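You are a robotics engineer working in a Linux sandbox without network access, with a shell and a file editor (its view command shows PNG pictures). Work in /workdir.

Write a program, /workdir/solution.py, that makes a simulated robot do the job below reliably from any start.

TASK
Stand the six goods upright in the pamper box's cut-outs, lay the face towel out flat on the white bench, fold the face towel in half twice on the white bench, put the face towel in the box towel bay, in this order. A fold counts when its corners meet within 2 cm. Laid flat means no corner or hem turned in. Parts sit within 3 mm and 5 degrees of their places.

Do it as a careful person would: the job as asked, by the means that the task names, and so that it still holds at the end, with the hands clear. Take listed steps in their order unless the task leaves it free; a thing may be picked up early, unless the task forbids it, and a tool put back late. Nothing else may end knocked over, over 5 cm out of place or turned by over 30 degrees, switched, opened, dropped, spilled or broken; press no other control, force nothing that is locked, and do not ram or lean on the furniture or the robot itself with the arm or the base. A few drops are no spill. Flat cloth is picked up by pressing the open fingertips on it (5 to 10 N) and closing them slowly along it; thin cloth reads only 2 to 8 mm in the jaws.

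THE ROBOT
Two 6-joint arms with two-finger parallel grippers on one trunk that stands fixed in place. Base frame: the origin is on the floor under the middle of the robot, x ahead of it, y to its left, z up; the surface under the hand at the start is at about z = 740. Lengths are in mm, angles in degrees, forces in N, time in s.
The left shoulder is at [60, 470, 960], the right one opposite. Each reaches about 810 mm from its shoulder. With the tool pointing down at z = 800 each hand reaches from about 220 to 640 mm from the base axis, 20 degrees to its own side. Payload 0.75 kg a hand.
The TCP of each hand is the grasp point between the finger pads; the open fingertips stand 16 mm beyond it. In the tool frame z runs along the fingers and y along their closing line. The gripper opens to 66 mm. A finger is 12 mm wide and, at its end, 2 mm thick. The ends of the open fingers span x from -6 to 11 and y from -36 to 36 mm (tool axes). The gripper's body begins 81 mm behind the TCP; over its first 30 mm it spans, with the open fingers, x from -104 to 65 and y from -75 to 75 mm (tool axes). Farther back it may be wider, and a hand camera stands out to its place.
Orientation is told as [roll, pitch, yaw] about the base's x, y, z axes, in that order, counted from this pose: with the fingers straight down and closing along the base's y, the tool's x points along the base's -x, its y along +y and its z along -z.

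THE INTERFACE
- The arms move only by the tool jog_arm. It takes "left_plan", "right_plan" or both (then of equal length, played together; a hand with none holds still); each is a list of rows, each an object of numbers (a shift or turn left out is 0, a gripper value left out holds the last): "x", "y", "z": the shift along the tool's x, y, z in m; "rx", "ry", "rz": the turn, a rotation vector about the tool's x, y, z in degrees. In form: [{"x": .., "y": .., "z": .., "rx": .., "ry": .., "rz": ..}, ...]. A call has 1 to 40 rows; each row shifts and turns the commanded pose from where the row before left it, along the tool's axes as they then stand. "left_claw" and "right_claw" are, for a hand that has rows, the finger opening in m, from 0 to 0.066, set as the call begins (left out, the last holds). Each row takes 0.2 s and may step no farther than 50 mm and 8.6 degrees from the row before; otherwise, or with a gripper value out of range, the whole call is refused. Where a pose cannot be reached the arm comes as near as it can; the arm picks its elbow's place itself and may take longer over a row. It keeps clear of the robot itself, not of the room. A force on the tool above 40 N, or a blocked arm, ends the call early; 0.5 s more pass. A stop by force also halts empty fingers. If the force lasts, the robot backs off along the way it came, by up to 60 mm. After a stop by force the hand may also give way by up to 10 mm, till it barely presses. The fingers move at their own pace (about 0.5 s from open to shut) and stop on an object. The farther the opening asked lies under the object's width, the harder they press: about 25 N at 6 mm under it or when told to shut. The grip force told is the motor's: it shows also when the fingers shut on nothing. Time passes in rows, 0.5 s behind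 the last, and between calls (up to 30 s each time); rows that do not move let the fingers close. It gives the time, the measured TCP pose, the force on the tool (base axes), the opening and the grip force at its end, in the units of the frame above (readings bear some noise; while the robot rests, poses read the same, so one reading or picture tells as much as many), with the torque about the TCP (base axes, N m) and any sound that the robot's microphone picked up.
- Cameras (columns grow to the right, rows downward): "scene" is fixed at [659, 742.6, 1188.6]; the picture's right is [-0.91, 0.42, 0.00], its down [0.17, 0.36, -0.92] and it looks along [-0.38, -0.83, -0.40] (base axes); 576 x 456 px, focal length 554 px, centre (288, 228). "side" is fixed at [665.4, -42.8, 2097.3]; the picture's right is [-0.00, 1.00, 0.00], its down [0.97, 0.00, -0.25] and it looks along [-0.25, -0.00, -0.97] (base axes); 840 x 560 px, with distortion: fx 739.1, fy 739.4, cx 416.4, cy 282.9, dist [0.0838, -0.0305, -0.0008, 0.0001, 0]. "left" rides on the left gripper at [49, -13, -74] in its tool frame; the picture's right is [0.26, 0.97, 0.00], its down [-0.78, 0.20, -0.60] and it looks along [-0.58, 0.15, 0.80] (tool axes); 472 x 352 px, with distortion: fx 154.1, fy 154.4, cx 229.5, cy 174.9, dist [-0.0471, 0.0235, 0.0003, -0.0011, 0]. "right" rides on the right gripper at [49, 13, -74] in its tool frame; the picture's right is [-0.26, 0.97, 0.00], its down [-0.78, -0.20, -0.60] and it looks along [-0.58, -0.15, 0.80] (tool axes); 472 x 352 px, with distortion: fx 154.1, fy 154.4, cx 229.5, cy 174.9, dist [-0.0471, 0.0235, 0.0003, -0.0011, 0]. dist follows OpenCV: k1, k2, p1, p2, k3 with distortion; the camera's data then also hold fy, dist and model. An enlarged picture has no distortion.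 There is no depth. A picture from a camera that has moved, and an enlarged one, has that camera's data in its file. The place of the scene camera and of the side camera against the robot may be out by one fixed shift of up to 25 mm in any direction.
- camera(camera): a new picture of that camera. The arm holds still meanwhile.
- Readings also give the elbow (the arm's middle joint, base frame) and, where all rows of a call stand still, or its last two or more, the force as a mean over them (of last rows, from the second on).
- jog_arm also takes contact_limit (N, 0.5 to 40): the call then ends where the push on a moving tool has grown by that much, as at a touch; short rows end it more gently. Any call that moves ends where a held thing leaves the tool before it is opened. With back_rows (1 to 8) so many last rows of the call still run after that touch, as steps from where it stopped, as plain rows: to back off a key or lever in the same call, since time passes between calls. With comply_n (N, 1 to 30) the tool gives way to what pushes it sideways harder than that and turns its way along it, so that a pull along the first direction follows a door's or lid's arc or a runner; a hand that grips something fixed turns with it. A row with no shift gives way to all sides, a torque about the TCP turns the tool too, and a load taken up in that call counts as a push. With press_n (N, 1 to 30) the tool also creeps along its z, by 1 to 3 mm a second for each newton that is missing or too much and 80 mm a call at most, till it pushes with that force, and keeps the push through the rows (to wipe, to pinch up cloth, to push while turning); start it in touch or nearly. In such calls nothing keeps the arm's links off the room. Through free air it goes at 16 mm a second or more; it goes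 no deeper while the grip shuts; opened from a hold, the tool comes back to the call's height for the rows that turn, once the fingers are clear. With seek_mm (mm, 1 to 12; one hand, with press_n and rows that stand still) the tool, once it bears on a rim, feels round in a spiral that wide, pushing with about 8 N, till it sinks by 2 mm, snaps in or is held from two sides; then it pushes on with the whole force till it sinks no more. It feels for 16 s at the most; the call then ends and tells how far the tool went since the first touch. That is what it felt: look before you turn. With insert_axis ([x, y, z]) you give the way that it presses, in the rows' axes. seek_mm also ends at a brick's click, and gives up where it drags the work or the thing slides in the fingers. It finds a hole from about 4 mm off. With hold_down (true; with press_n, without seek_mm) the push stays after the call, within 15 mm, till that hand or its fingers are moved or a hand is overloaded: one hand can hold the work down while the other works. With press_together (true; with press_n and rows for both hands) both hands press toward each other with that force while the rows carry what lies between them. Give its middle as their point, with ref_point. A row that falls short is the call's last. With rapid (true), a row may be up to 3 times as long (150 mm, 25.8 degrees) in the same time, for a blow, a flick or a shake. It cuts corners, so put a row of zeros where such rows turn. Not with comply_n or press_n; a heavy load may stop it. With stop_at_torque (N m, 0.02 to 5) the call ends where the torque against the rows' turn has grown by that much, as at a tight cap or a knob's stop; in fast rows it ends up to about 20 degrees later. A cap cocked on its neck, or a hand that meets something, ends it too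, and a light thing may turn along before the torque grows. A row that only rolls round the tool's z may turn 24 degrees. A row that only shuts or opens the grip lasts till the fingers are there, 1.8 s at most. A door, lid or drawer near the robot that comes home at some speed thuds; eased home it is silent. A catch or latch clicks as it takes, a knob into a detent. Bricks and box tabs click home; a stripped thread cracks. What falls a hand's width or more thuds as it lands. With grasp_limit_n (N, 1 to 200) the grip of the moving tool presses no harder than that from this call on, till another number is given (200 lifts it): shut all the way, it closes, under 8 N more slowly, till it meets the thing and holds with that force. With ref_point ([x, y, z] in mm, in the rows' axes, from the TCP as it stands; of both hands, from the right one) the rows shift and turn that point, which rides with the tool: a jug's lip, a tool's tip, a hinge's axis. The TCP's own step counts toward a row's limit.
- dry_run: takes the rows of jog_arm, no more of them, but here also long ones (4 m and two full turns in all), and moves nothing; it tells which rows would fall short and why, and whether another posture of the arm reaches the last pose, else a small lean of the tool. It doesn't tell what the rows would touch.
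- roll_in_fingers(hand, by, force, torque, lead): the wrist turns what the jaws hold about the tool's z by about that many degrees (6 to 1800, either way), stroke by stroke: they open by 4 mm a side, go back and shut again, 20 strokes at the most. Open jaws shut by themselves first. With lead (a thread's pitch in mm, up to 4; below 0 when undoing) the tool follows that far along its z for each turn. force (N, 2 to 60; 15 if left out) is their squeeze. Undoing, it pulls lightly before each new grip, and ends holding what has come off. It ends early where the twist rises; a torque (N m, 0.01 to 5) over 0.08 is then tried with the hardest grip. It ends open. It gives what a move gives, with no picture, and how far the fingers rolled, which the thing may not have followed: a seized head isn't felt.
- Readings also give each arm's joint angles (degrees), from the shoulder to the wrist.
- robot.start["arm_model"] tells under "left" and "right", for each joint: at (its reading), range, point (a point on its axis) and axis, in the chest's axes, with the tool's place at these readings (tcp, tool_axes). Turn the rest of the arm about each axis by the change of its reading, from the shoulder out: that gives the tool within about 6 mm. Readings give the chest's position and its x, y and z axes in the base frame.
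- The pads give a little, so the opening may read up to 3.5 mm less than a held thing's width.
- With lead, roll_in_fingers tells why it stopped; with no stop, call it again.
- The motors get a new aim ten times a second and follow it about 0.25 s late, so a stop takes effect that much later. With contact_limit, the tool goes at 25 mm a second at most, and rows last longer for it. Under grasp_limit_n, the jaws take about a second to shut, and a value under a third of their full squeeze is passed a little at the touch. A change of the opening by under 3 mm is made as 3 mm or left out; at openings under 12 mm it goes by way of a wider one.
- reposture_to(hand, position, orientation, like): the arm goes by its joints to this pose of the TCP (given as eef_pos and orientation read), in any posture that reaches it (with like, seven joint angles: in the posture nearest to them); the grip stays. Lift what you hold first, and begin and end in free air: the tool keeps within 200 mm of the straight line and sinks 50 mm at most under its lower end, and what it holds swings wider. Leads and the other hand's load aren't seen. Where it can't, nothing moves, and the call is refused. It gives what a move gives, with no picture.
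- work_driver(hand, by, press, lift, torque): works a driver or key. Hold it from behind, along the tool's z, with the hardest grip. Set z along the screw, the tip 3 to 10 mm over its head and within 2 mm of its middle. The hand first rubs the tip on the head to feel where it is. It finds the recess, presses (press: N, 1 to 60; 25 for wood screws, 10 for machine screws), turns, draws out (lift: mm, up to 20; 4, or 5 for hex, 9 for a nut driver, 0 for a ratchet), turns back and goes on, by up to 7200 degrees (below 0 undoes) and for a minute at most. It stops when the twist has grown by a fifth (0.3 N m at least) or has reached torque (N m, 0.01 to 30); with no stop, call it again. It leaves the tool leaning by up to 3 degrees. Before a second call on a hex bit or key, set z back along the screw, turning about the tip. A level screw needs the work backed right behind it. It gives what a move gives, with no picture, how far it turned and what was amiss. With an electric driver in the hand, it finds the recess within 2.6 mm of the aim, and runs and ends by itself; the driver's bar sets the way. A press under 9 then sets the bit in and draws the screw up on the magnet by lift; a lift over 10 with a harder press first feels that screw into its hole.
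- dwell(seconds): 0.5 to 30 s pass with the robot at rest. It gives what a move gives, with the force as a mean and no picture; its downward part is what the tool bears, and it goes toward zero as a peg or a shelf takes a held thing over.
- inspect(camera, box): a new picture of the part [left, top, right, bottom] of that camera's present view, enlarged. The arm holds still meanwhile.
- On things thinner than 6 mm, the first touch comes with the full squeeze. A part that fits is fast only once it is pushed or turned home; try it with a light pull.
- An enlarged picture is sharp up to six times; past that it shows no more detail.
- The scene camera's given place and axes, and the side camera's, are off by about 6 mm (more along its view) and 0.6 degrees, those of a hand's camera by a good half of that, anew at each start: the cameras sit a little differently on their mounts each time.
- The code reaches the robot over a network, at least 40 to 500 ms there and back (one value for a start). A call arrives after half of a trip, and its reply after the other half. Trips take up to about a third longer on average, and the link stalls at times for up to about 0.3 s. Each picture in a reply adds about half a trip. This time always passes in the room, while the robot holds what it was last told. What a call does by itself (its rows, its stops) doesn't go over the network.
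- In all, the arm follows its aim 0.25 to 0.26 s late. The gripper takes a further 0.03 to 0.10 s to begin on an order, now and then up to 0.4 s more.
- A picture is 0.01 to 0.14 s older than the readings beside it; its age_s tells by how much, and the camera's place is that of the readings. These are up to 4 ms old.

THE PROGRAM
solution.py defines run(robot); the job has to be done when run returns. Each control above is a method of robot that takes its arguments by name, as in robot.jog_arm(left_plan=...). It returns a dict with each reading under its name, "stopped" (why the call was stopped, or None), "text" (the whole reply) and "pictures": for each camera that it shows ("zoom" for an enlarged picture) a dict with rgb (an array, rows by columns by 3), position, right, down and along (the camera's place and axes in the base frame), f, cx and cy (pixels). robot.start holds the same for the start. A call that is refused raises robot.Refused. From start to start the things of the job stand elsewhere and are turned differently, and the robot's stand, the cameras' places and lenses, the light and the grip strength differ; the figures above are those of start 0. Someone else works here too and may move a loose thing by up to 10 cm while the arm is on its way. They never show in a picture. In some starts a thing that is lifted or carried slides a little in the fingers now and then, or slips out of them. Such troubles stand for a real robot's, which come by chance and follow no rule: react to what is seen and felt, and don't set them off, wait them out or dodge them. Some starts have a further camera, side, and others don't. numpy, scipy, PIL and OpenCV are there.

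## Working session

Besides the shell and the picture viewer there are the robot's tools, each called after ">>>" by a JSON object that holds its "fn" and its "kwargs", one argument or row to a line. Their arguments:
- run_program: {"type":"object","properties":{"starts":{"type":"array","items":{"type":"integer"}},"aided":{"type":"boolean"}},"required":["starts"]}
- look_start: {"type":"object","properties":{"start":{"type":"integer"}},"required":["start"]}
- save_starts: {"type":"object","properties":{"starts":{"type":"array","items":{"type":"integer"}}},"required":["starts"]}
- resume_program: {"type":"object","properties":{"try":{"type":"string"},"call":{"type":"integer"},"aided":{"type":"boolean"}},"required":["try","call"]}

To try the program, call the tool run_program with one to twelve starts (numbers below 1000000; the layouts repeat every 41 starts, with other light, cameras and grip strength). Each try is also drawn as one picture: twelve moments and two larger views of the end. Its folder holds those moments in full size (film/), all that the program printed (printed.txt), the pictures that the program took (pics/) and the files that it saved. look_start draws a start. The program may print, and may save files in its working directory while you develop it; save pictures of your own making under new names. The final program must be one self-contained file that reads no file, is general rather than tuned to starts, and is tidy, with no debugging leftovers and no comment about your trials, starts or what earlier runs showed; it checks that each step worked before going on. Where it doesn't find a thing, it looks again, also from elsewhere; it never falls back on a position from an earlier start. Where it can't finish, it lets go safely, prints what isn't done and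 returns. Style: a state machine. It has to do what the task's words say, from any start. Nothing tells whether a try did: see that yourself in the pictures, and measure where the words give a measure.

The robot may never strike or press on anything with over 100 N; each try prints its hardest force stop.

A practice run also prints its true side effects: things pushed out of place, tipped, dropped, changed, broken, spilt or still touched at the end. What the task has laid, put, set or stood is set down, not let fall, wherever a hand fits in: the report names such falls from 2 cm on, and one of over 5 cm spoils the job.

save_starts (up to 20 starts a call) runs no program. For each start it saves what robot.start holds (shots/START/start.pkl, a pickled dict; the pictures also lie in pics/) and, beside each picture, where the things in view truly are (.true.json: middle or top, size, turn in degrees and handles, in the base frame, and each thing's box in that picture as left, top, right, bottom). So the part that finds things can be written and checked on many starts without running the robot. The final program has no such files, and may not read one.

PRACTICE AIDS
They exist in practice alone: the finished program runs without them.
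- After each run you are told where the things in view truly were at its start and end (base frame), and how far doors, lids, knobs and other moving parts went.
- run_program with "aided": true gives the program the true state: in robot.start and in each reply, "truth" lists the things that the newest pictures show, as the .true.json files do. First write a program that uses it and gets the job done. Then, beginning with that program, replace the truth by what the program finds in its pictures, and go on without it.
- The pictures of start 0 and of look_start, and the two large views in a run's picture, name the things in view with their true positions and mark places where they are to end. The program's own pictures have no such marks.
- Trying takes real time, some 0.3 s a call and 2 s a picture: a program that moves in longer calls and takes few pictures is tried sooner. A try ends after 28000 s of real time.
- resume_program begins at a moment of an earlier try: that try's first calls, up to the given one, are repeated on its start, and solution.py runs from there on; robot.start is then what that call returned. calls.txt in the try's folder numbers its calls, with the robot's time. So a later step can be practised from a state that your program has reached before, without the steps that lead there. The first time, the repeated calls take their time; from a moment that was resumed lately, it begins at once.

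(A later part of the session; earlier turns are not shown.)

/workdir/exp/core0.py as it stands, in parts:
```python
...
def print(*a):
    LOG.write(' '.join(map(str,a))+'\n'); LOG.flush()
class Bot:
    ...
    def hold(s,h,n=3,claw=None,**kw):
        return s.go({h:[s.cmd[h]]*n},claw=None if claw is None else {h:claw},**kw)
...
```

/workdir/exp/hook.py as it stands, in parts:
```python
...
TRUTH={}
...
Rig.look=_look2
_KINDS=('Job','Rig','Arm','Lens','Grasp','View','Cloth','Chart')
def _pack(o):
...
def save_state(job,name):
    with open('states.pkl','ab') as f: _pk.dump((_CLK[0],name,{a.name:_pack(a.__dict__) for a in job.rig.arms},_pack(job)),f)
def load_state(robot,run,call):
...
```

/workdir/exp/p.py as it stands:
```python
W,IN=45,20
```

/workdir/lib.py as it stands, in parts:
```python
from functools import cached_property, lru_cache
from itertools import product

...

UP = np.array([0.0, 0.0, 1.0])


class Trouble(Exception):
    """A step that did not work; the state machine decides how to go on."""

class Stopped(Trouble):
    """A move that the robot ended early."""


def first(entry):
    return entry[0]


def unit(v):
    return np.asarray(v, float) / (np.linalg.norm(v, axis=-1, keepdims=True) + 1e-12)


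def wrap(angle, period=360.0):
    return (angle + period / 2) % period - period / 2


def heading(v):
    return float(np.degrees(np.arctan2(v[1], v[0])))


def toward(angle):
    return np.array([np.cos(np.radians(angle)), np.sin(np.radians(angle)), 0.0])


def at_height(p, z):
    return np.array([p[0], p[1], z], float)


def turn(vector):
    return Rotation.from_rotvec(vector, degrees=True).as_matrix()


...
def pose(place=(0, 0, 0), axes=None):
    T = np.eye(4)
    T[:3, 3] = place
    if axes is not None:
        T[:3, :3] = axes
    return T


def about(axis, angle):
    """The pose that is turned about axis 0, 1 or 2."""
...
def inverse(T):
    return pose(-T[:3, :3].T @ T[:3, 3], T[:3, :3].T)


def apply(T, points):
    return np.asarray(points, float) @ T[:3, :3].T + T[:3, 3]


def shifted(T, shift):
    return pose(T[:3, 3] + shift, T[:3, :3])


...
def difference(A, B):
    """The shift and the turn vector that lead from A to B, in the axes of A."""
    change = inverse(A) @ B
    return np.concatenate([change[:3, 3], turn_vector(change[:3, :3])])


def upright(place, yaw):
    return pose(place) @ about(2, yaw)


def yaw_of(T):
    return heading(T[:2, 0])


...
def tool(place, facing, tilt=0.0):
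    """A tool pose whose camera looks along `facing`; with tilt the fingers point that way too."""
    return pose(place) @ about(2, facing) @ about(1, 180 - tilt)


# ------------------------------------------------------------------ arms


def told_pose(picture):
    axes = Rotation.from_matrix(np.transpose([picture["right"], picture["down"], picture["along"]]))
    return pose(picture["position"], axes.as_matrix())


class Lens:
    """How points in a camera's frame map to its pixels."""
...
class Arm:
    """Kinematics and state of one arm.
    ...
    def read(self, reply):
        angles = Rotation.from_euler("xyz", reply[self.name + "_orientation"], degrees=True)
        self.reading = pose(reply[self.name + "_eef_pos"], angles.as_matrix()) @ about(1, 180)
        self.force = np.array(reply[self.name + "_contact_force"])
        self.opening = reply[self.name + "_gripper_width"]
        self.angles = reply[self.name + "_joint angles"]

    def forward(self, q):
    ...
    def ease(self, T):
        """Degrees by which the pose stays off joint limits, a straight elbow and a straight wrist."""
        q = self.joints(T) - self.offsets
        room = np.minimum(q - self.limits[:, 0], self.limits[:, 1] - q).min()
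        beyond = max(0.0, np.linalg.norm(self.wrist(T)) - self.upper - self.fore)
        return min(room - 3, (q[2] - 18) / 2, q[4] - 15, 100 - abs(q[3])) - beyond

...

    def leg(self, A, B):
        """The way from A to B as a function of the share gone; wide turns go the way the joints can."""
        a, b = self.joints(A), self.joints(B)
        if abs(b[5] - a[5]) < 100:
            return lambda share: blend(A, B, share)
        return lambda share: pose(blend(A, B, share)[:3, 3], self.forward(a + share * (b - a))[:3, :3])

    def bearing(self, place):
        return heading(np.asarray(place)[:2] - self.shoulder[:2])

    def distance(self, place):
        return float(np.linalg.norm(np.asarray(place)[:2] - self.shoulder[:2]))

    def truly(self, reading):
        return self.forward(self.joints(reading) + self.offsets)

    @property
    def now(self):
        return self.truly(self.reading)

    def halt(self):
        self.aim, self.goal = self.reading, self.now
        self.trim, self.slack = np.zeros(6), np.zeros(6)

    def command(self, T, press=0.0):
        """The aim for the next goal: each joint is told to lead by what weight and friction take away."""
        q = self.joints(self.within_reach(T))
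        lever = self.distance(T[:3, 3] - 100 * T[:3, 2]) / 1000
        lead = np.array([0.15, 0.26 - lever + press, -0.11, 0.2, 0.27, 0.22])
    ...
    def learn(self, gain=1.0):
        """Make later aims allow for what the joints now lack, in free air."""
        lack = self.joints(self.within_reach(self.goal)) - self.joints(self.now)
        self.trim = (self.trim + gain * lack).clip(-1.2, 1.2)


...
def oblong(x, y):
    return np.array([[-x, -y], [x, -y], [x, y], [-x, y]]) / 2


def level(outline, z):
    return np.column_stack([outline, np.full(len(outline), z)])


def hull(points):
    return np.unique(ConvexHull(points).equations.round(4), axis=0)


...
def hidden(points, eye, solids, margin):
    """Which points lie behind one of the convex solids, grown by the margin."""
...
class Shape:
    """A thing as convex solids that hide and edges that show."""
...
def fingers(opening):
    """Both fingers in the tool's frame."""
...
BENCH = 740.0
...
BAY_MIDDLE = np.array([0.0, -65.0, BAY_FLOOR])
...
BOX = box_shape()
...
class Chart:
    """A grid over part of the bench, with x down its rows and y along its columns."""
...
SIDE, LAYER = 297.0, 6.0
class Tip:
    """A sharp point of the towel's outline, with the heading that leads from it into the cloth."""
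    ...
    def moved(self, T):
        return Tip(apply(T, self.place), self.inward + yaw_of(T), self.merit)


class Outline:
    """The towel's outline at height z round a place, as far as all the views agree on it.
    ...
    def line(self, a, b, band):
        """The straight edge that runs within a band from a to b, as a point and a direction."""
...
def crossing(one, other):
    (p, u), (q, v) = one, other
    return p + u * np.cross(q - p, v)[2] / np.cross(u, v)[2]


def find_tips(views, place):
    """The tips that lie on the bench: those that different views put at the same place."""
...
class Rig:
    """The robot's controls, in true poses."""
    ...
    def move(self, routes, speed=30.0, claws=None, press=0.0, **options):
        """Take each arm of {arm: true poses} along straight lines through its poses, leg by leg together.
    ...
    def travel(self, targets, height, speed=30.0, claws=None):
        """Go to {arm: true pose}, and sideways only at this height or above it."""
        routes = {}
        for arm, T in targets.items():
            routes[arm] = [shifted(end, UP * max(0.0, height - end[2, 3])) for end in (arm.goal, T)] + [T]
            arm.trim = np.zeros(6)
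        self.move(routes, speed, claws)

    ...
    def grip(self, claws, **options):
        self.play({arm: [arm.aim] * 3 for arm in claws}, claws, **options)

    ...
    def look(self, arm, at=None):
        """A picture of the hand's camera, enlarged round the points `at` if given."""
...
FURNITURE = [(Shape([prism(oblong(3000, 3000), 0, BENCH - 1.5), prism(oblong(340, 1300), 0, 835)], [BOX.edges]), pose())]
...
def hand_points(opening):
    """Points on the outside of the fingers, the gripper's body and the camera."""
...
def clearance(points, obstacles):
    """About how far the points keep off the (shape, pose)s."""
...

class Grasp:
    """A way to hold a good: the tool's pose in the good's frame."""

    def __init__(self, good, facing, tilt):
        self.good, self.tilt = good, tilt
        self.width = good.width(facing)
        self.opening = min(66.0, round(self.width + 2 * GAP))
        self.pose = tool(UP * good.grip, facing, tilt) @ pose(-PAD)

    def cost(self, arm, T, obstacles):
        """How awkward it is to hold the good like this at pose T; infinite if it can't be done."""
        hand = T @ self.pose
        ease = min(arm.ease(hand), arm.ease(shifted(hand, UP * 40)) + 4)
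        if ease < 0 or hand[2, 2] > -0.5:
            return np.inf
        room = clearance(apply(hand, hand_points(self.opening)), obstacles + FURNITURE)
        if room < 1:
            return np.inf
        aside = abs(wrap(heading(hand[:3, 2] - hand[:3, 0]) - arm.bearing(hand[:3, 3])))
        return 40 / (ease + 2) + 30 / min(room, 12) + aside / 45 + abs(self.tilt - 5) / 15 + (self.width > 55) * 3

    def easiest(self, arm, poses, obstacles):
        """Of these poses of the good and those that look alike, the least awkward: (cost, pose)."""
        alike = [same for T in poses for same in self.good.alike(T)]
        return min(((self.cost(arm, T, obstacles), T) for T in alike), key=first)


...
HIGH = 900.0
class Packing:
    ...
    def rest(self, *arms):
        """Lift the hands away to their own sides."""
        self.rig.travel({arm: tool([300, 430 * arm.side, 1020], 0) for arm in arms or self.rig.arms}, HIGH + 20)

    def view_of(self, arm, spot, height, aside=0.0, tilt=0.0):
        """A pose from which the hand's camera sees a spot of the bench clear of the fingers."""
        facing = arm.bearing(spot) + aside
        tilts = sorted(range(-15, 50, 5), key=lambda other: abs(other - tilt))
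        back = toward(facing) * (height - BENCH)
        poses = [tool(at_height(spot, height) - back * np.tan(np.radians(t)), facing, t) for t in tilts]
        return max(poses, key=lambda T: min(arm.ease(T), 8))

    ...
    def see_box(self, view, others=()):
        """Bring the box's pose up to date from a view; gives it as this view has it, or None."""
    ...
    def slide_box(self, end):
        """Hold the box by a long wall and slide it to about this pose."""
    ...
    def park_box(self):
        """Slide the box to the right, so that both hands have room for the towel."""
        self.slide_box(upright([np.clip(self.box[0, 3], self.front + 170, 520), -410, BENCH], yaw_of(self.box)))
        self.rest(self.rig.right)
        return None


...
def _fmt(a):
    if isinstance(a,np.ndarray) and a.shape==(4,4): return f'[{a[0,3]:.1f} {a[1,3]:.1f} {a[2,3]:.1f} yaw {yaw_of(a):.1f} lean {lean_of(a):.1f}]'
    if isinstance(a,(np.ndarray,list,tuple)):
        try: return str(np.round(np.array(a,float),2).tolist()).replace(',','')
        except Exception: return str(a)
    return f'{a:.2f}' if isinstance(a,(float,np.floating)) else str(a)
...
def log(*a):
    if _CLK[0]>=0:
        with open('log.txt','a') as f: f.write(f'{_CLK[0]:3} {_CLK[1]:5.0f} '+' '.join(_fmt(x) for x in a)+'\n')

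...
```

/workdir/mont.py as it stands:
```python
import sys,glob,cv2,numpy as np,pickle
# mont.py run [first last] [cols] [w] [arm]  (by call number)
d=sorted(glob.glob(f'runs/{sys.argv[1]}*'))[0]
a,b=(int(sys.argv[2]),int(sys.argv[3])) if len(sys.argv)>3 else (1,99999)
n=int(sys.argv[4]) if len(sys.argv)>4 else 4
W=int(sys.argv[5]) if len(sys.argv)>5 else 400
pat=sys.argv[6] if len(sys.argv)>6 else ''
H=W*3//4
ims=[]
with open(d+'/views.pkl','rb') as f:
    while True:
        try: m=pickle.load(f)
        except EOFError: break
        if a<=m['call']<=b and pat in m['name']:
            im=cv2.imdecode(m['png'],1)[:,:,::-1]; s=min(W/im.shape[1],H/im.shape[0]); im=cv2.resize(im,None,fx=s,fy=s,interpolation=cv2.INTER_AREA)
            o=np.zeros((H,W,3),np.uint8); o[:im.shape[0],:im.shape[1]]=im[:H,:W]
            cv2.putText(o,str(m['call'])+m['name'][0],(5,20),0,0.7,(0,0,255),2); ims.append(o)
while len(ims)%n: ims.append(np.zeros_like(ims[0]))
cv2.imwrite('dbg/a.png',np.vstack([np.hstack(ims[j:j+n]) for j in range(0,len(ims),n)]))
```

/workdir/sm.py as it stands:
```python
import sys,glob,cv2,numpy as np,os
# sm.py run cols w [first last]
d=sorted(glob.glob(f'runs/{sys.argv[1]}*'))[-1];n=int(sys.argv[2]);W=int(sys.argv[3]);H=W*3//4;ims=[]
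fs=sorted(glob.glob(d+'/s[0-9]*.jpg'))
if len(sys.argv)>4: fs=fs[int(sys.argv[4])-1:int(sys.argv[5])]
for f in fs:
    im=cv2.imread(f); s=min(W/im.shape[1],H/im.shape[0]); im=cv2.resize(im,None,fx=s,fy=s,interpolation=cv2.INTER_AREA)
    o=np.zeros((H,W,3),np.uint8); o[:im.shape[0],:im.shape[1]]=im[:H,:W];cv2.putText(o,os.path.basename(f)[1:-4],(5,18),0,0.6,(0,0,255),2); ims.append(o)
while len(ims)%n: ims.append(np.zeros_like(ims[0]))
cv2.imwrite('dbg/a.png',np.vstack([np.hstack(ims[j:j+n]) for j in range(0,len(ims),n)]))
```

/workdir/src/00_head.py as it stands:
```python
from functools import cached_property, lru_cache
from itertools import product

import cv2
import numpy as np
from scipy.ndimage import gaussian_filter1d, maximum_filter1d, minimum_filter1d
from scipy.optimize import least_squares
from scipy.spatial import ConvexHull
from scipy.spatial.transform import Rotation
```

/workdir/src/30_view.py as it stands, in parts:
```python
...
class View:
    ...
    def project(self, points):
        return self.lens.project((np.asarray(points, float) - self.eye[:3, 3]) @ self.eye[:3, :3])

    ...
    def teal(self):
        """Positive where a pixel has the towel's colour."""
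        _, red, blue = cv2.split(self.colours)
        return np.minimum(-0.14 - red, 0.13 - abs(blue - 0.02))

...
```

View /workdir/dbg/a.png

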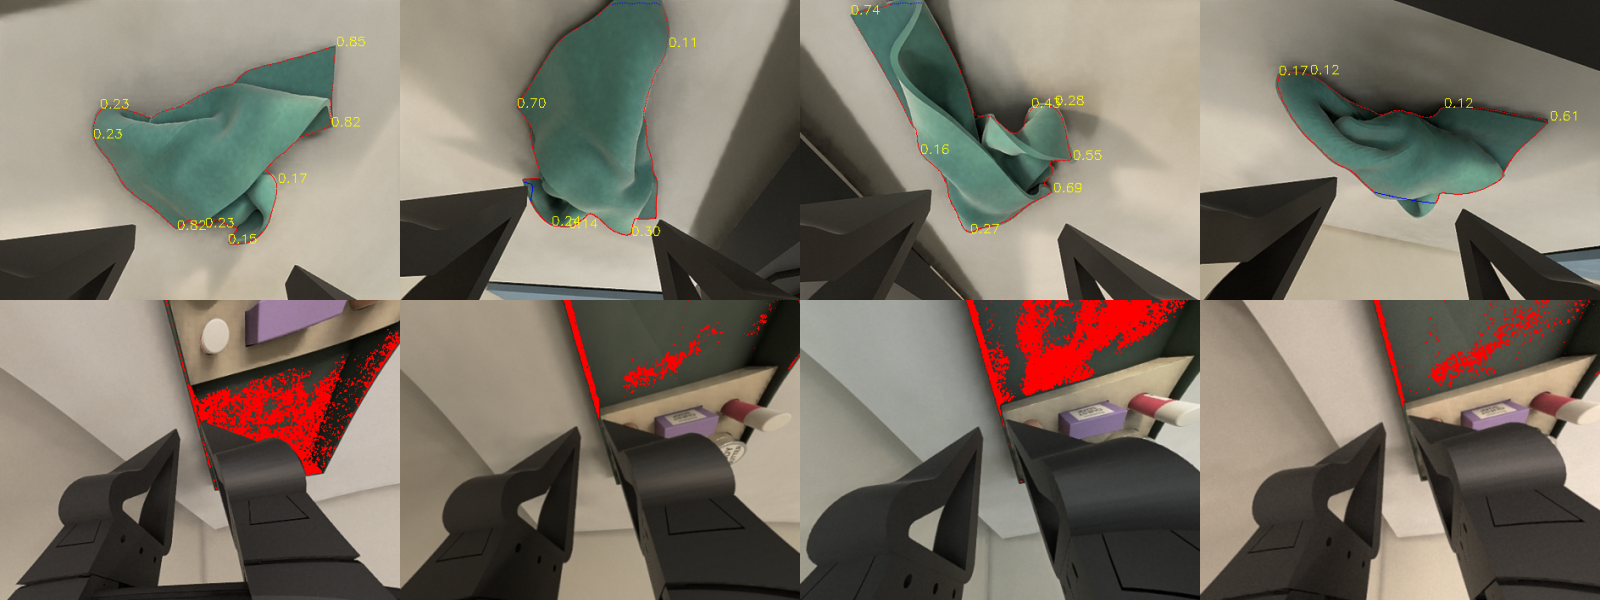

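```bash
cd /workdir && sed -n 6,14p runs/025_start10/log.txt | cut -c1-200; grep -n "^def hidden" -A16 src/20_shapes.py; grep -n "^class Shape" -A10 src/20_shapes.py; grep -n "^def hull" -A4 src/20_shapes.py; cat runs/035_start10/log.txt | head -4 | cut -c1-200
```

```text
201   326 115 [1.06 217.95 -2.61] [12.8 -12.4 7.7] [14.2 14.7 8.7] 2.70 3.90
202   327 125 [1.19 234.8 -2.03] [12.4 -12.7 7.2] [14.5 13.7 9.3] 2.70 3.90
203   328 132 [2.36 245.1 -1.44] [12.9 -13.3 6.5] [13.5 14.3 7.5] 2.70 3.90
204   329 139 [1.14 254.85 -1.57] [12.2 -13.2 5.8] [13.5 14.8 8.3] 2.70 3.90
205   330 146 [1.37 260.3 -1.73] [11.9 -14.8 6.5] [12.5 16.2 8.6] 2.50 3.90
206   330 TRUE taut [[440.0 152.0 838.0] [449.0 -139.0 825.0] [426.0 -149.0 1083.0] [437.0 132.0 1063.0]] 0.10 1092.00
209   334 TRUE lay1 [[587.0 147.0 751.0] [599.0 -144.0 743.0] [569.0 -141.0 987.0] [575.0 120.0 971.0]] 0.12 1003.00
211   336 TRUE lay2 [[569.0 151.0 743.0] [608.0 -143.0 743.0] [450.0 -143.0 849.0] [460.0 123.0 836.0]] 0.47 865.00
214   340 TRUE lay4 [[531.0 165.0 743.0] [568.0 -132.0 743.0] [300.0 -143.0 758.0] [309.0 127.0 743.0]] 0.80 765.00
54:def hidden(points, eye, solids, margin):
55-    """Which points lie behind one of the convex solids, grown by the margin."""
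56-    found = np.zeros(len(points), bool)
57-    for planes in solids:
58-        depth = points @ planes[:, :3].T + planes[:, 3] - margin
59-        rate = (eye - points) @ planes[:, :3].T
60-        cross = -depth / np.where(abs(rate) < 1e-9, 1e-9, rate)
61-        enter = np.where(rate <= -1e-9, cross, 0).max(1).clip(0)
62-        leave = np.where(rate > -1e-9, cross, 1).min(1)
63-        found |= enter < leave
64-    return found
65-
66-
67-class Shape:
68-    """A thing as convex solids that hide and edges that show."""
69-
70-    def __init__(self, solids, edges):
67:class Shape:
68-    """A thing as convex solids that hide and edges that show."""
69-
70-    def __init__(self, solids, edges):
71-        self.solids = solids
72-        self.edges = np.vstack(edges)
73-
74-    def seen_from(self, eye):
75-        """The visible edge points, their directions and the directions to their brighter side."""
76-        points, along, first, second = np.split(self.edges[:, :12], 4, 1)
77-        crease, light, bevel = np.split(self.edges[:, 12:], 3, 1)
17:def hull(points):
18-    return np.unique(ConvexHull(points).equations.round(4), axis=0)
19-
20-
21-def prism(outline, low, high):
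218   348 TRUE laid [[583.0 218.0 743.0] [596.0 -80.0 743.0] [306.0 -88.0 743.0] [294.0 199.0 743.0]] 0.97 750.00
219   348 [[582.27 221.26 743.0] [596.65 -76.68 743.0] [306.69 -86.02 743.0] [293.36 200.92 743.0]]
219   348 [175.0 140.0]
222   356 down left [-1.21 -1.92 0.8] [-5.9 3.6 8.8]
```

```bash
cd /workdir && python3 - <<'P'
s=open('src/30_view.py').read()
s=s.replace('''        return np.minimum(-0.14 - red, 0.13 - abs(blue - 0.02))''','''        strong = cv2.blur(((red < -0.27) & (abs(blue) < 0.13)).astype(np.float32), (31, 31)) > 0.02
        return np.where(strong, np.minimum(-0.14 - red, 0.13 - abs(blue - 0.02)), -0.1).astype(np.float32)''')
open('src/30_view.py','w').write(s)
s=open('src/10_arm.py').read()
s=s.replace('''    return pose(place) @ about(2, facing) @ about(1, 180 - tilt)
''','''    return pose(place) @ about(2, facing) @ about(1, 180 - tilt)


def tips_at(place, facing, lean=0.0, way=0.0):
    """The tool pose that has the fingertips at a place, leaning so that they point toward `way`."""
    return pose(place, turn(lean * toward(way - 90))) @ tool([0, 0, 0], facing) @ pose(-FINGERTIPS)
''')
s=s.replace('''UP = np.array([0.0, 0.0, 1.0])
''','''UP = np.array([0.0, 0.0, 1.0])
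FINGERTIPS = np.array([3.4, 0.0, 16.0])
''')
s=s.replace('''        self.angles = reply[self.name + "_joint angles"]
''','''        self.squeeze = reply[self.name + "_grip_force"]
''')
s=s.replace('''    def leg(self, A, B):''','''    def reaching(self, place, facing):
        """The pose with the fingertips at a place that leans outward no more than the reach demands."""
        poses = [tips_at(place, facing, lean, self.bearing(place)) for lean in range(0, 60, 5)]
        return max(poses, key=lambda T: min(self.ease(T), 4))

    def leg(self, A, B):''')
s=s.replace('''    def halt(self):''','''    @property
    def tips(self):
        return apply(self.now, FINGERTIPS)

    def halt(self):''')
open('src/10_arm.py','w').write(s)
s=open('src/60_plan.py').read()
s=s.replace('''class Grasp:''','''def room_between(A, B):
    """About how far two hands at these poses keep off each other."""
    hand = Shape([hull(hand_points(66))], [BOX.edges])
    return max(clearance(apply(one, hand_points(66)), [(hand, other)]) for one, other in ((A, B), (B, A)))


def vantage(arm, eye, points):
    """The pose with the camera at `eye` that shows most of the points, and what it is worth."""
    best = (-np.inf, None)
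    for aside, tilt in product(range(-120, 121, 30), (-10, 5, 20, 35, 50)):
        T = tool([0, 0, 0], arm.bearing(eye) + aside, tilt)
        T = shifted(T, eye - (T @ arm.camera)[:3, 3])
        if arm.ease(T) > 3 and clearance(apply(T, hand_points(66)), FURNITURE) > 40:
            pixels = arm.lens.project(apply(inverse(T @ arm.camera), points))
            shown = ((pixels > 10) & (pixels < arm.lens.size - 10)).all(1)
            shown &= ~hidden(apply(inverse(T), points), arm.camera[:3, 3], fingers(66.0).solids, 4)
            best = max(best, (shown.mean() - abs(aside) / 2000 - abs(tilt) / 1000, T), key=first)
    return best


class Grasp:''',1)
open('src/60_plan.py','w').write(s)
P
grep -n "angles" src/*.py | head
cat > src/80_towel.py <<'P'
# ------------------------------------------------------------------ the towel

MIDLINE = 25.0
STYLE = "across"


def corner_holds(arm, tip, other):
    """The ways in which a hand can pinch a tip, as (cost, pose, style), best first."""
    holds = []
    for lean in (0, 10, 20, 30):
        spot = tip.place + 22 * toward(tip.inward) + UP * 2
        holds.append((lean + 25 * (STYLE != "across"), tips_at(spot, tip.inward, lean, tip.inward), "across"))
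        facing = tip.inward + 90 * np.sign(wrap(heading(other.place - tip.place) - tip.inward))
        spot = tip.place + 13 * toward(tip.inward) + UP * 2
        holds += [(lean + 25 * (STYLE != "along"), tips_at(spot, facing, lean, way), "along") for way in (facing, facing + 180)]
    usable = [hold for hold in holds if arm.ease(hold[1]) > 1 and arm.ease(shifted(hold[1], UP * 60)) > 0]
    return sorted((hold for hold in usable if clearance(apply(hold[1], hand_points(50)), FURNITURE[:1]) > -5), key=first)


def pair_holds(arms, tips):
    """The cost of the best way for both hands to pinch these two tips, and its two holds."""
    options = [corner_holds(arm, tip, other) for arm, tip, other in zip(arms, tips, tips[::-1])]
    for holds in sorted(product(*options), key=lambda holds: holds[0][0] + holds[1][0]):
        if min(tip.place[0] for tip in tips) > 245 and room_between(holds[0][1], holds[1][1]) > 8:
            return holds[0][0] + holds[1][0], holds
    return np.inf, None


class Folding:
    """The states that lay the towel out, fold it and put it away. Each gives the next state."""

    def look_from(self, eyes, points, arms=None):
        """Views of the points from these places, each by the hand that sees most there."""
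        plans = [max(((*vantage(arm, eye, points), arm) for arm in arms or self.rig.arms), key=first) for eye in eyes]
        views = []
        for arm in self.rig.arms:
            poses = [T for _, T, chosen in plans if chosen is arm and T is not None]
            if poses:
                self.rest(*[other for other in self.rig.arms if other is not arm])
            for T in poses:
                self.rig.travel({arm: T}, HIGH - 40, 40, {arm: 66})
                views.append(self.rig.look(arm, points))
        return views

    def see_towel(self):
        """Find the towel, first where it was last; keeps its outline and gives the views of it."""
        for place in [self.towel_place, *([x, y, BENCH] for y in (400, 100, -200) for x in (380, 600))]:
            place = np.array(place, float)
            wide = level(Chart(place[:2] - 240, place[:2] + 241, 60).spots.reshape(-1, 2), BENCH)
            try:
                rough = Outline(self.look_from([at_height(place, 1150) - [50, 0, 0]], wide), place, 420)
            except Trouble:
                continue
            if rough.area > 5000:
                break
        else:
            raise Trouble("the towel is not to be seen")
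        for _ in range(2):
            rim = rough.points[::20]
            points = np.vstack([rim + 25 * unit(rim - rough.middle), (rim + rough.middle) / 2])
            ends = [rim[np.argmax(rim @ toward(way))] for way in (45, 135, 225, 315)]
            eyes = [at_height([np.clip(end[0], 290, 560), end[1]], 1040) for end in ends]
            views = self.look_from(eyes, points)
            rough = self.outline = Outline(views, rough.middle, 280)
            self.towel_place = rough.middle
            log("towel", rough.middle, rough.area / SIDE ** 2, rough.sure.mean(), len(views))
            if rough.sure.mean() > 0.97:
                return views
        raise Trouble("the towel's outline is not to be seen all round")

    def see_corner(self, arm, corners, k, z=BENCH + 3):
        """Where the towel's edges meet near one of its expected corners, in a new view from where the hand is."""
        corner = corners[k]
        ways = [unit(corners[other % 4] - corner) for other in (k - 1, k + 1)]
        view = self.rig.look(arm, corner + level(oblong(150, 150), 0))
        outline = Outline([view], corner, 100, z)
        found = crossing(*[outline.line(corner + 15 * way, corner + 65 * way, 24) for way in ways])
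        log("corner", arm.name, k, found, found - corner)
        return found

    def lower(self, holds, opening, press=0.3):
        """Set the open fingertips down at {arm: pose}."""
        rig = self.rig
        rig.travel({arm: shifted(T, UP * 50) for arm, T in holds.items()}, BENCH + 110, claws=dict.fromkeys(holds, opening))
        rig.move({arm: [shifted(T, UP * 16)] for arm, T in holds.items()}, 10)
        for arm in holds:
            arm.learn(0.7)
        rig.move({arm: [T] for arm, T in holds.items()}, 6, press=press)
        log("down", *[(arm.name, _fmt(arm.tips - apply(T, FINGERTIPS)), _fmt(arm.force)) for arm, T in holds.items()])

    def pinch(self, holds, opening, press=0.3):
        """Pinch up the cloth at {arm: pose}."""
        self.lower(holds, opening, press)
        self.rig.grip(dict.fromkeys(holds, 0))
        log("pinched", [(arm.opening, arm.squeeze) for arm in holds], _tw())
        self.check_hold(holds)

    def check_hold(self, arms):
        if any(arm.opening < 1.5 for arm in arms):
            raise Trouble("the fingers have no hold of the towel")

    def let_go(self, arms, opening=66):
        self.rig.grip(dict.fromkeys(arms, opening))
        self.rig.move({arm: [shifted(arm.goal @ pose([0, 0, -40]), UP * rise) for rise in (0, 70)] for arm in arms}, 14)

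    def inspect_towel(self):
        """See whether the towel lies flat; if not, choose two tips to spread it by."""
        views = self.see_towel()
        if self.lies_flat():
            return self.fold_once
        self.spreads += 1
        if self.spreads > 12:
            raise GiveUp("the towel would not lie flat")
        tips = sorted(find_tips(views, self.outline.middle), key=lambda tip: -tip.merit)[:5]
        log("tips", *[_fmt([*tip.place[:2], tip.inward, tip.merit]) for tip in tips], _tw())
        pairs = []
        for pair in permutations(tips, 2):
            span = pair[0].place - pair[1].place
            if 100 < np.linalg.norm(span) < SIDE + 20:
                doubt = -40 * np.log(pair[0].merit * pair[1].merit)
                cost, holds = pair_holds(self.rig.arms, pair)
                if holds:
                    pairs.append((doubt + cost / 2, holds, None))
                for x, y in product((380, 430), (-40, MIDLINE)):
                    shift = [x, y, BENCH] - (pair[0].place + pair[1].place) / 2
                    cost, holds = pair_holds(self.rig.arms, [tip.moved(pose(shift)) for tip in pair])
                    if holds:
                        pairs.append((doubt + cost / 2 + 35, None, shift))
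        if not pairs:
            raise Trouble("the towel shows no corners")
        cost, self.holds, self.towel_shift = min(pairs, key=first)
        log("pair", cost, self.holds and [(hold[0], hold[2]) for hold in self.holds], self.towel_shift)
        return self.spread if self.holds else self.pull_heap

    def lies_flat(self):
        try:
            corners = self.outline.corners()
        except Trouble:
            return False
        sides = np.linalg.norm(corners - np.roll(corners, 1, 0), axis=1)
        gaps = np.linalg.norm(self.outline.points - corners[:, None], axis=2).min(1)
        log("flat?", sides, gaps, self.outline.area / SIDE ** 2, corners[:, :2], _tw())
        self.corners = corners
        return sides.min() > SIDE - 20 and sides.max() < SIDE + 12 and gaps.max() < 12 and self.outline.area > 0.92 * SIDE ** 2

    def pull_heap(self):
        """Pinch the heap at its leading side and pull it to where both hands reach its tips."""
        outline, shift = self.outline, self.towel_shift
        points = outline.points
        lead = points[np.argmax((points - outline.middle) @ unit(shift) - 0.5 * abs(np.cross(unit(shift), points - outline.middle)[:, 2]))]
        spot = lead + 35 * unit(outline.middle - lead) + UP * 10
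        arm = min(self.rig.arms, key=lambda arm: max(arm.distance(spot), arm.distance(spot + shift)))
        facing = heading(shift) + 180 * (abs(wrap(heading(shift) - arm.bearing(spot))) > 100)
        self.rest(*[other for other in self.rig.arms if other is not arm])
        self.pinch({arm: arm.reaching(spot, facing)}, 50, 0.6)
        self.towel_place = outline.middle + shift
        self.rig.move({arm: [arm.reaching(spot + share * shift + UP * 12, facing) for share in (0.1, 0.5, 1)]}, 20)
        self.let_go([arm])
        return self.inspect_towel

    def spread(self):
        """Lift the towel by two corners, draw its hem taut and lay it down toward the robot."""
        rig = self.rig
        self.pinch({arm: hold[1] for arm, hold in zip(rig.arms, self.holds)}, 50)
        ways = {"across": (132, -45, 45), "along": (143, -125, 15)}
        ways = {arm: ways[hold[2]] for arm, hold in zip(rig.arms, self.holds)}

        def at(arm, x, z, slack=0):
            half, facing, _ = ways[arm]
            return arm.reaching([x, MIDLINE + arm.side * (half - slack), z], facing * arm.side)

        rig.move({arm: [shifted(arm.goal, UP * 110)] for arm in rig.arms}, 15)
        self.check_hold(rig.arms)
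        rig.move({arm: [at(arm, 450, 1080, 15), at(arm, 660, 1080)] for arm in rig.arms}, 20)
        self.check_hold(rig.arms)
        log("hang", rig.left.tips - rig.right.tips, [arm.opening for arm in rig.arms], _snap("hang"))
        near = max(self.front + 5, 275)
        ends = {arm: near + ways[arm][2] for arm in rig.arms}
        self.towel_place = np.array([near + SIDE / 2, MIDLINE, BENCH])
        course = [(0, 1030), (0.3, 940), (0.6, 850), (0.92, 760), (1, 750)]
        rig.move({arm: [at(arm, 645 + share * (ends[arm] - 645), z) for share, z in course] for arm in rig.arms}, 20)
        self.let_go(rig.arms)
        log("laid", _snap("laid"))
        return self.inspect_towel

    def fold_once(self):
        """Carry the two near corners over to the far ones."""
        rig, corners = self.rig, self.corners.copy()
        near, far = {rig.right: 0, rig.left: 3}, {rig.right: 1, rig.left: 2}
        ahead = unit(corners[1] + corners[2] - corners[0] - corners[3])
        inward = {arm: np.cross(ahead, UP) * arm.side for arm in rig.arms}
        self.rest()
        above = {arm: tips_at(corners[near[arm]] + 35 * ahead + 45 * inward[arm] + UP * 90, heading(ahead) - 45 * arm.side, 15, heading(ahead) - 45 * arm.side) for arm in rig.arms}
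        for arm in rig.arms:
            above[arm] = shifted(above[arm], -inward[arm] * 50)
        rig.travel(above, HIGH - 40, claws=dict.fromkeys(rig.arms, 66))
        for arm in rig.arms:
            corners[near[arm]] = self.see_corner(arm, self.corners, near[arm])
        starts = {arm: corners[near[arm]] + 9 * ahead + 9 * inward[arm] + UP * 2 for arm in rig.arms}

        def at(arm, share):
            end = corners[far[arm]] - PAR["short1"] * ahead + PAR["in1"] * inward[arm] + UP * 18
            place = starts[arm] + (end - starts[arm]) * (1 - np.cos(np.pi * share)) / 2 + UP * 75 * np.sin(np.pi * share)
            facing = heading(inward[arm]) + arm.side * (70 * share - 35)
            return tips_at(place, facing, 20 * share, facing)

        self.pinch({arm: at(arm, 0) for arm in rig.arms}, 50)
        log("bite", *[_fmt([(arm.tips - corners[near[arm]]) @ way for way in (ahead, inward[arm])]) for arm in rig.arms])
        rig.move({arm: [at(arm, k / 10) for k in range(1, 7)] for arm in rig.arms}, 20)
        self.check_hold(rig.arms)
        for arm in rig.arms:
            corners[far[arm]] = self.see_corner(arm, self.corners, far[arm])
        rig.move({arm: [at(arm, k / 10) for k in range(7, 11)] for arm in rig.arms}, 14)
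        log("over", *[_fmt([(arm.tips - corners[far[arm]]) @ way for way in (ahead, inward[arm], UP)]) for arm in rig.arms], _tw())
        self.check_hold(rig.arms)
        self.let_go(rig.arms)
        self.open_side = heading(ahead)
        self.towel_place = corners.mean(0) + ahead * SIDE / 4
        log("fold1", _snap("fold1"), _err(ahead))
        return self.inspect_half

    def see_folded(self, length, width):
        """Keep the corners of the folded towel, the open side running from corner 1 to corner 2."""
        self.see_towel()
        corners = self.outline.corners()
        sides = (corners + np.roll(corners, -1, 0)) / 2 - corners.mean(0)
        self.corners = np.roll(corners, 1 - np.argmax(unit(sides) @ toward(self.open_side)), 0)
        self.open_side = heading(self.corners[2] - self.corners[1]) - 90
        sides = np.linalg.norm(self.corners - np.roll(self.corners, -1, 0), axis=1)
        log("folded", sides, self.open_side, self.corners[:, :2], _tw())
        return abs(sides - [width, length, width, length]).max()

    def drag(self, place, angle, height, lead):
        """Press the open fingertips on the folded towel and slide it toward a place, turning it by an angle."""
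        middle = self.corners.mean(0)
        shift = place - middle
        spot = middle + lead * unit(shift) + UP * height
        motion = [upright(middle + share * shift, share * angle) @ pose(-middle) for share in np.linspace(0, 1, 5)]
        plans = []
        for arm, facing in product(self.rig.arms, range(-180, 180, 30)):
            poses = [T @ tips_at(spot, facing) for T in motion]
            eases = np.minimum.accumulate([arm.ease(T) for T in poses])
            plans.append(((eases > 1).sum() - abs(wrap(facing + angle / 2 - arm.bearing(spot))) / 500, arm, poses[:(eases > 1).sum()]))
        _, arm, poses = max(plans, key=first)
        if len(poses) < 2:
            raise Trouble("the towel is out of reach")
        self.rest(*[other for other in self.rig.arms if other is not arm])
        self.lower({arm: poses[0]}, 66, 0.4)
        self.rig.move({arm: poses[1:]}, 15, press=0.4)
        log("dragged", arm.name, len(poses), arm.tips, arm.force)
        self.rig.shift(arm, UP * 80, 14)
        self.towel_place = apply(motion[len(poses) - 1], middle)
        self.open_side += yaw_of(motion[len(poses) - 1])

    def inspect_half(self):
        """Check the first fold, and bring the towel to where the left hand can fold it again."""
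        if self.see_folded(SIDE, 146) > 25:
            raise GiveUp("the first fold is askew")
        place = np.array([max(self.front + 95, 400), 290, BENCH])
        if np.linalg.norm(self.corners.mean(0) - place) > 50:
            self.drag(place, 0, 8, 90)
            return self.inspect_half
        return self.fold_again

    def fold_again(self):
        """Carry the left end of the halved towel over to its right end."""
        rig, arm, corners = self.rig, self.rig.left, self.corners.copy()
        way, inward = unit(corners[1] - corners[2]), -toward(self.open_side)
        facing = self.open_side
        self.rest(rig.right)
        rig.travel({arm: tips_at(corners[2] + 25 * way + UP * 100, facing, 10, facing)}, HIGH - 40, claws={arm: 66})
        corners[2] = self.see_corner(arm, self.corners, 2, BENCH + 6)
        start = corners[2] + PAR["from2"] * inward + 10 * way + UP * 5

        def at(share):
            end = corners[1] + PAR["from2"] * inward - PAR["short2"] * way + UP * 32
            place = start + (end - start) * (1 - np.cos(np.pi * share)) / 2 + UP * 80 * np.sin(np.pi * share)
            return tips_at(place, facing, 10 - 60 * share, heading(way))

        self.pinch({arm: at(0)}, 56, 0.4)
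        log("bite", [(arm.tips - corners[2]) @ w for w in (way, inward)])
        rig.move({arm: [at(k / 10) for k in range(1, 7)]}, 20)
        self.check_hold([arm])
        corners[1] = self.see_corner(arm, self.corners, 1, BENCH + 6)
        rig.move({arm: [at(k / 10) for k in range(7, 11)]}, 14)
        log("over", [(arm.tips - corners[1]) @ w for w in (way, inward, UP)], _tw())
        self.check_hold([arm])
        self.let_go([arm], 30)
        self.towel_place = corners[1] + 72 * (inward - way)
        log("fold2", _snap("fold2"), _err(way))
        return self.inspect_quarter

    def inspect_quarter(self):
        """Check the second fold, and bring the towel to where the right hand can lift it by its open corner."""
        if self.see_folded(146, 146) > 30:
            raise GiveUp("the second fold is askew")
        place = np.array([max(self.front + 105, 390), -70, BENCH])
        angle = wrap(-45 - self.open_side)
        if np.linalg.norm(self.corners.mean(0) - place) > 60 or abs(angle) > 25:
            self.drag(place, angle, 18, 0)
            return self.inspect_quarter
        return self.stow

    def stow(self):
        """Lift the folded towel by its open corner and lay it into the bay along a diagonal."""
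        rig, arm = self.rig, self.rig.right
        self.rest(rig.left)
        rig.travel({arm: self.view_of(arm, apply(self.box, [0, 0, 0]), 1000)}, HIGH, claws={arm: 66})
        if self.see_box(rig.look(arm)) is None:
            raise Trouble("the box is not where it was")
        inward = heading(self.corners[3] - self.corners[1])
        spot = self.corners[1] + PAR["in3"] * toward(inward) + UP * PAR["z3"]
        log("before stow", _err(toward(inward)))
        self.pinch({arm: tips_at(spot, inward - 90, PAR["lean3"], inward)}, 66, 0.6)
        rig.move({arm: [tips_at(spot + along * toward(inward) + UP * rise, inward - 90, lean, inward) for along, rise, lean in ((50, 100, 14), (70, 230, 0))]}, 15)
        self.check_hold([arm])
        middle = apply(self.box, BAY_MIDDLE)
        course = [(60, 235, 0), (55, 170, 0), (10, 135, 10), (-35, 75, 15), (-62, 20, 12)]
        routes = [[tips_at(middle + along * toward(way) + UP * rise, way + side, lean, way) for along, rise, lean in course]
                  for way in yaw_of(self.box) + np.array([45, 135]) for side in (-90,)]
        route = max(routes, key=lambda route: min(map(arm.ease, route)))
        log("route", [min(map(arm.ease, r)) for r in routes], _snap("hang3"))
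        rig.move({arm: route[:1]}, 25)
        self.check_hold([arm])
        rig.move({arm: route[1:]}, 12)
        self.let_go([arm], 56)
        self.rest(arm)
        log("stowed", _snap("stowed"), _err(at_height(route[0][:3, 3] - route[-1][:3, 3], 0)))
        return self.return_box

    def return_box(self):
        self.slide_box(self.home)
        self.rest()
        return None
P
cat >> exp/hook.py <<'P'
PAR=dict(short1=30,in1=11,from2=65,short2=35,in3=20,z3=9,lean3=14)
_JOB=[None];_SN={};SNAP=[('scene',)]
def _tw():
    t=TRUTH.get('towel')
    return f"| T {_fmt(t['own_corners']).replace('.0','')} open {t.get('lies_open')} top {t.get('top_z')}" if t else ''
def _err(way):
    t=TRUTH.get('towel')
    if not t: return ''
    c=np.array(t['own_corners']);way=unit(way);d=np.linalg.norm((c[:,None]-c)[...,:2],axis=2);M=np.array([way,np.cross(UP,way)]).T
    if d.max()>150:
        out=[]
        for i in range(4):
            j=np.argsort(d[i])[1]
            if (c[i,2],i)<(c[j,2],j): out.append(((c[i]@M)[1],_fmt((c[j]-c[i])@M)))
        return 'ERR(right,left) '+' '.join(o[1] for o in sorted(out))
    o=np.argsort(c[:,2]);return f'SPREAD {d.max():.1f} '+' '.join(f'{k}:{_fmt(((c[k]-c[o[0]])@M).round())}' for k in o)+f' z {c[o,2]-740}'
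def _snap(tag):
    job=_JOB[0];rig=job.rig;t=TRUTH.get('towel')
    for c in SNAP[0]:
        if (c,) not in _SN:
            try: _SN[(c,)]=rig.robot.start['pictures'][c] if c in rig.robot.start.get('pictures',{}) else rig.robot.camera(camera=c)['pictures'][c]
            except Exception: _SN[(c,)]=None
        p=_SN[(c,)]
        if p is None: continue
        at,size={'hang':([620,25,930],190),'hang3':(rig.right.tips-UP*90,130),'stowed':(apply(job.box,BAY_MIDDLE),130),'laid':(job.towel_place,180),'fold1':(job.towel_place,150)}.get(tag,(job.towel_place,110))
        L=Lens(p);px=L.project(apply(inverse(told_pose(p)),np.array(at,float)+[[x*size,y*size,z] for x in(-1,1) for y in(-1,1) for z in((-size,size) if 'hang' in tag else (0,40))]))
        box=[int(v) for v in (*np.clip(px.min(0),0,L.size-40),*np.clip(px.max(0),40,L.size))]
        try: z=rig.robot.inspect(camera=c,box=box)['pictures']['zoom']
        except Exception as e: log('nosnap',e);continue
        _SN['n']=_SN.get('n',0)+1;cv2.imwrite(f"s{_SN['n']:02}_{tag}.jpg",np.asarray(z['rgb'])[:,:,::-1])
    return _tw()
P
python3 - <<'P'
s=open('/workdir/exp/hook.py').read()
s=s.replace("'Cloth','Chart')","'Outline','Tip','Chart')")
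open('/workdir/exp/hook.py','w').write(s)
s=open('/workdir/src/10_arm.py').read()
s=s.replace('''class Stopped(Trouble):''','''class GiveUp(Exception):
    """A reason why the job cannot be finished."""


class Stopped(Trouble):''')
open('/workdir/src/10_arm.py','w').write(s)
s=open('/workdir/src/00_head.py').read()
s=s.replace('import product','import permutations, product')
open('/workdir/src/00_head.py','w').write(s)
s=open('/workdir/src/70_goods.py').read()
s=s.replace('''        self.rest(self.rig.right)
        return None''','''        self.rest(self.rig.right)
        return self.inspect_towel''')
s=s.replace('''        self.rig.travel({arm: tool([300, 430 * arm.side, 1020], 0) for arm in arms or self.rig.arms}, HIGH + 20)''','''        places = {arm: tool([300, 430 * arm.side, 1020], 0) for arm in arms or self.rig.arms}
        away = {arm: T for arm, T in places.items() if abs(difference(arm.goal, T)).max() > 10}
        if away:
            self.rig.travel(away, HIGH + 20, 40)''')
open('/workdir/src/70_goods.py','w').write(s)
P
cat > src/90_job.py <<'P'
# ------------------------------------------------------------------ the job


class Job(Packing, Folding):
    def __init__(self, robot):
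        self.rig = Rig(robot)
        self.box = self.home = self.held = None
        self.loose, self.seated, self.restood = {}, [], set()
        self.towel_place, self.spreads = np.array([400.0, 280.0, BENCH]), 0
P
cat > exp/r.py <<'P'
def run(robot):
    job,_=load_state(robot,RUN,CALL);_JOB[0]=job
    if not hasattr(job,'spreads'): job.towel_place,job.spreads=np.array([400.0,280.0,BENCH]),0
    state=getattr(job,FROM or _);n=0
    while state:
        log('==',state.__name__);save_state(job,state.__name__)
        if n and state.__name__==UNTIL: return
        n+=1;state=state()
P
echo "RUN,CALL,FROM,UNTIL='021_start12',176,'inspect_towel',None" > exp/p.py; ./build.sh exp/r.py exp/p.py; head -3 runs/023_start10/calls.txt; python3 - <<'P'
import lib,dev,numpy as np,time
A=[lib.Arm(h,dev.start(10)) for h in('left','right')]
t=time.time();print(lib.pair_holds(A,[lib.Tip([330,64],-41,1),lib.Tip([470,-90],168,1)])[0],time.time()-t)
place=np.array([400,280,740.]);wide=lib.level(lib.Chart(place[:2]-240,place[:2]+241,60).spots.reshape(-1,2),740)
t=time.time();print(lib.vantage(A[0],np.array([350,280,1150.]),wide),time.time()-t)
P
```

```text
src/10_arm.py:173:        angles = Rotation.from_euler("xyz", reply[self.name + "_orientation"], degrees=True)
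src/10_arm.py:174:        self.reading = pose(reply[self.name + "_eef_pos"], angles.as_matrix()) @ about(1, 180)
src/50_rig.py:87:            angles = Rotation.from_matrix((arm.aim @ about(1, -180))[:3, :3]).as_euler("xyz", degrees=True)
src/50_rig.py:88:            self.take(self.robot.reposture_to(hand=arm.name, position=arm.aim[:3, 3].tolist(), orientation=angles.tolist()))
1 0.8 s reposture_to
2 1.7 s reposture_to
3 4.7 s jog_arm
10 0.005746364593505859
(np.float64(0.7157407407407407), array([[-4.43189934e-01,  8.93015023e-01, -7.81463430e-02,
         3.77035008e+02],
       [ 8.79448118e-01,  4.50026853e-01,  1.55070431e-01,
         2.55290864e+02],
       [ 1.73648178e-01,  0.00000000e+00, -9.84807753e-01,
         1.06930907e+03],
       [ 0.00000000e+00,  0.00000000e+00,  0.00000000e+00,
         1.00000000e+00]])) 0.01118922233581543
```

>>> {"fn": "resume_program", "kwargs": {
  "try": "021_start12",
  "call": 176,
  "aided": true
}}

```text
start 12: the program crashed; ended at 414 s after 60 calls; force stops 0; side effects: none; picture: runs/041_start12/film.png
truly, at the start (base frame, mm): pamper box middle [587.0, -73.0, 760.0], turned 71.0 degrees; lip balm middle [577.0, -432.0, 773.0], turned -151.0 degrees; guest soap middle [245.0, -323.0, 764.0], turned 73.0 degrees; salts tube middle [307.0, -195.0, 784.0], turned -129.0 degrees; butter tin middle [539.0, -340.0, 761.0], turned 76.0 degrees; bath oil bottle middle [611.0, -296.0, 781.0], turned 73.0 degrees; beeswax candle middle [460.0, -342.0, 764.0], turned -115.0 degrees; face towel middle [426.0, 229.0, 762.0], its own corners [[502.0, 314.0, 749.0], [434.0, 190.0, 743.0], [476.0, 159.0, 743.0], [368.0, 350.0, 743.0]], 24% lying open; white bench top [540.0, 10.0, 740.0], turned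 -90.0 degrees; box towel bay top [648.0, -94.0, 744.0], turned 71.0 degrees
truly, at the end (base frame, mm): pamper box middle [515.0, -411.0, 760.0], turned 71.0 degrees; lip balm middle [431.0, -453.0, 787.0], turned -118.0 degrees; guest soap middle [452.0, -392.0, 778.0], turned 71.0 degrees; salts tube middle [475.0, -329.0, 798.0], turned -142.0 degrees; butter tin middle [375.0, -427.0, 775.0], turned 95.0 degrees; bath oil bottle middle [395.0, -369.0, 795.0], turned 160.0 degrees; beeswax candle middle [415.0, -311.0, 778.0], turned -109.0 degrees; face towel middle [439.0, 20.0, 745.0], its own corners [[295.0, 163.0, 757.0], [584.0, 161.0, 745.0], [571.0, -136.0, 746.0], [299.0, -122.0, 743.0]], 93% lying open; white bench top [540.0, 10.0, 740.0], turned -90.0 degrees; box towel bay top [576.0, -433.0, 744.0], turned 71.0 degrees
Traceback (most recent call last):
  File "solution.py", line 1908, in run
    n+=1;state=state()
               ~~~~~^^
  File "solution.py", line 1563, in inspect_towel
    views = self.see_towel()
  File "solution.py", line 1524, in see_towel
    raise Trouble("the towel's outline is not to be seen all round")
<run_path>.Trouble: the towel's outline is not to be seen all round
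```

```bash
cd /workdir && cat runs/041_start12/log.txt | cut -c1-260; python3 mont.py 041 176 260 6 270; cp dbg/a.png dbg/b.png; python3 sm.py 041 4 405; python3 -c "
import cv2,numpy as np
a=cv2.imread('dbg/a.png');b=cv2.imread('dbg/b.png');cv2.imwrite('dbg/a.png',np.vstack([b,a]))"
```

```text
176   253 == inspect_towel
186   274 towel [417.77 238.23 740.0] 0.21 1.00 4
186   274 flat? [242.71 106.74 130.0 161.91] [0.42 37.71 9.22 28.62] 0.21 [[387.52 138.38] [493.19 153.45] [485.88 283.25] [355.27 378.94]] | T [[502 314 749] [434 190 743] [476 159 743] [368 350 743]] open 0.24 top 803.0
186   274 tips [364.88 353.92 -46.2 0.75] [477.22 167.74 152.83 0.49] [500.28 320.32 -168.51 0.46] [499.85 253.31 -169.22 0.35] [491.71 216.58 146.08 0.21] | T [[502 314 749] [434 190 743] [476 159 743] [368 350 743]] open 0.24 top 803.0
186   274 pair 80.53 None [-41.05 -300.83 0.0]
186   274 == pull_heap
189   286 down ('left', '[-0.71 -0.05 0.36]', '[-0.8 1.2 12.4]')
190   289 pinched [[15.2 23.2]] | T [[485 321 743] [432 193 742] [462 163 746] [368 349 743]] open 0.23 top 798.0
193   297 == inspect_towel
206   333 towel [390.47 -57.05 740.0] 0.27 1.00 4
206   333 flat? [283.29 123.36 54.54 235.08] [12.13 34.65 0.71 42.2] 0.27 [[355.27 -183.64] [465.72 -128.7] [465.14 -74.17] [301.36 94.47]] | T [[450 37 743] [407 -109 743] [433 -142 746] [308 49 743]] open 0.3 top 792.0
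206   333 tips [450.11 40.93 -106.02 0.8] [307.92 52.69 -31.86 0.58] [434.76 -140.93 164.37 0.37] [324.42 -167.81 19.46 0.3] [467.95 -86.02 146.27 0.24] | T [[450 37 743] [407 -109 743] [433 -142 746] [308 49 743]] open 0.3 top 792.0
206   333 pair 45.91 [(10, 'across'), (20, 'across')] None
206   333 == spread
209   345 down ('left', '[-1.12 -0.0 0.25]', '[-7.5 6.9 6.7]') ('right', '[0.93 0.21 -1.21]', '[-6.1 -16.9 4.8]')
210   348 pinched [[4.0 24.2] [4.7 24.2]] | T [[448 37 759] [407 -109 743] [433 -142 747] [311 49 758]] open 0.27 top 791.0
214   356 hang [0.06 242.86 1.57] [4.0 4.3] | T [[632 155 1084] [709 152 862] [696 -122 858] [634 -121 1083]] open 0.16 top 1109.0
218   366 laid | T [[295 163 757] [584 161 745] [571 -136 746] [299 -122 743]] open 0.93 top 764.0
218   366 == inspect_towel
227   390 towel [449.32 66.57 740.0] 0.64 0.66 2
236   414 towel [450.44 30.75 740.0] 0.85 0.87 4
```

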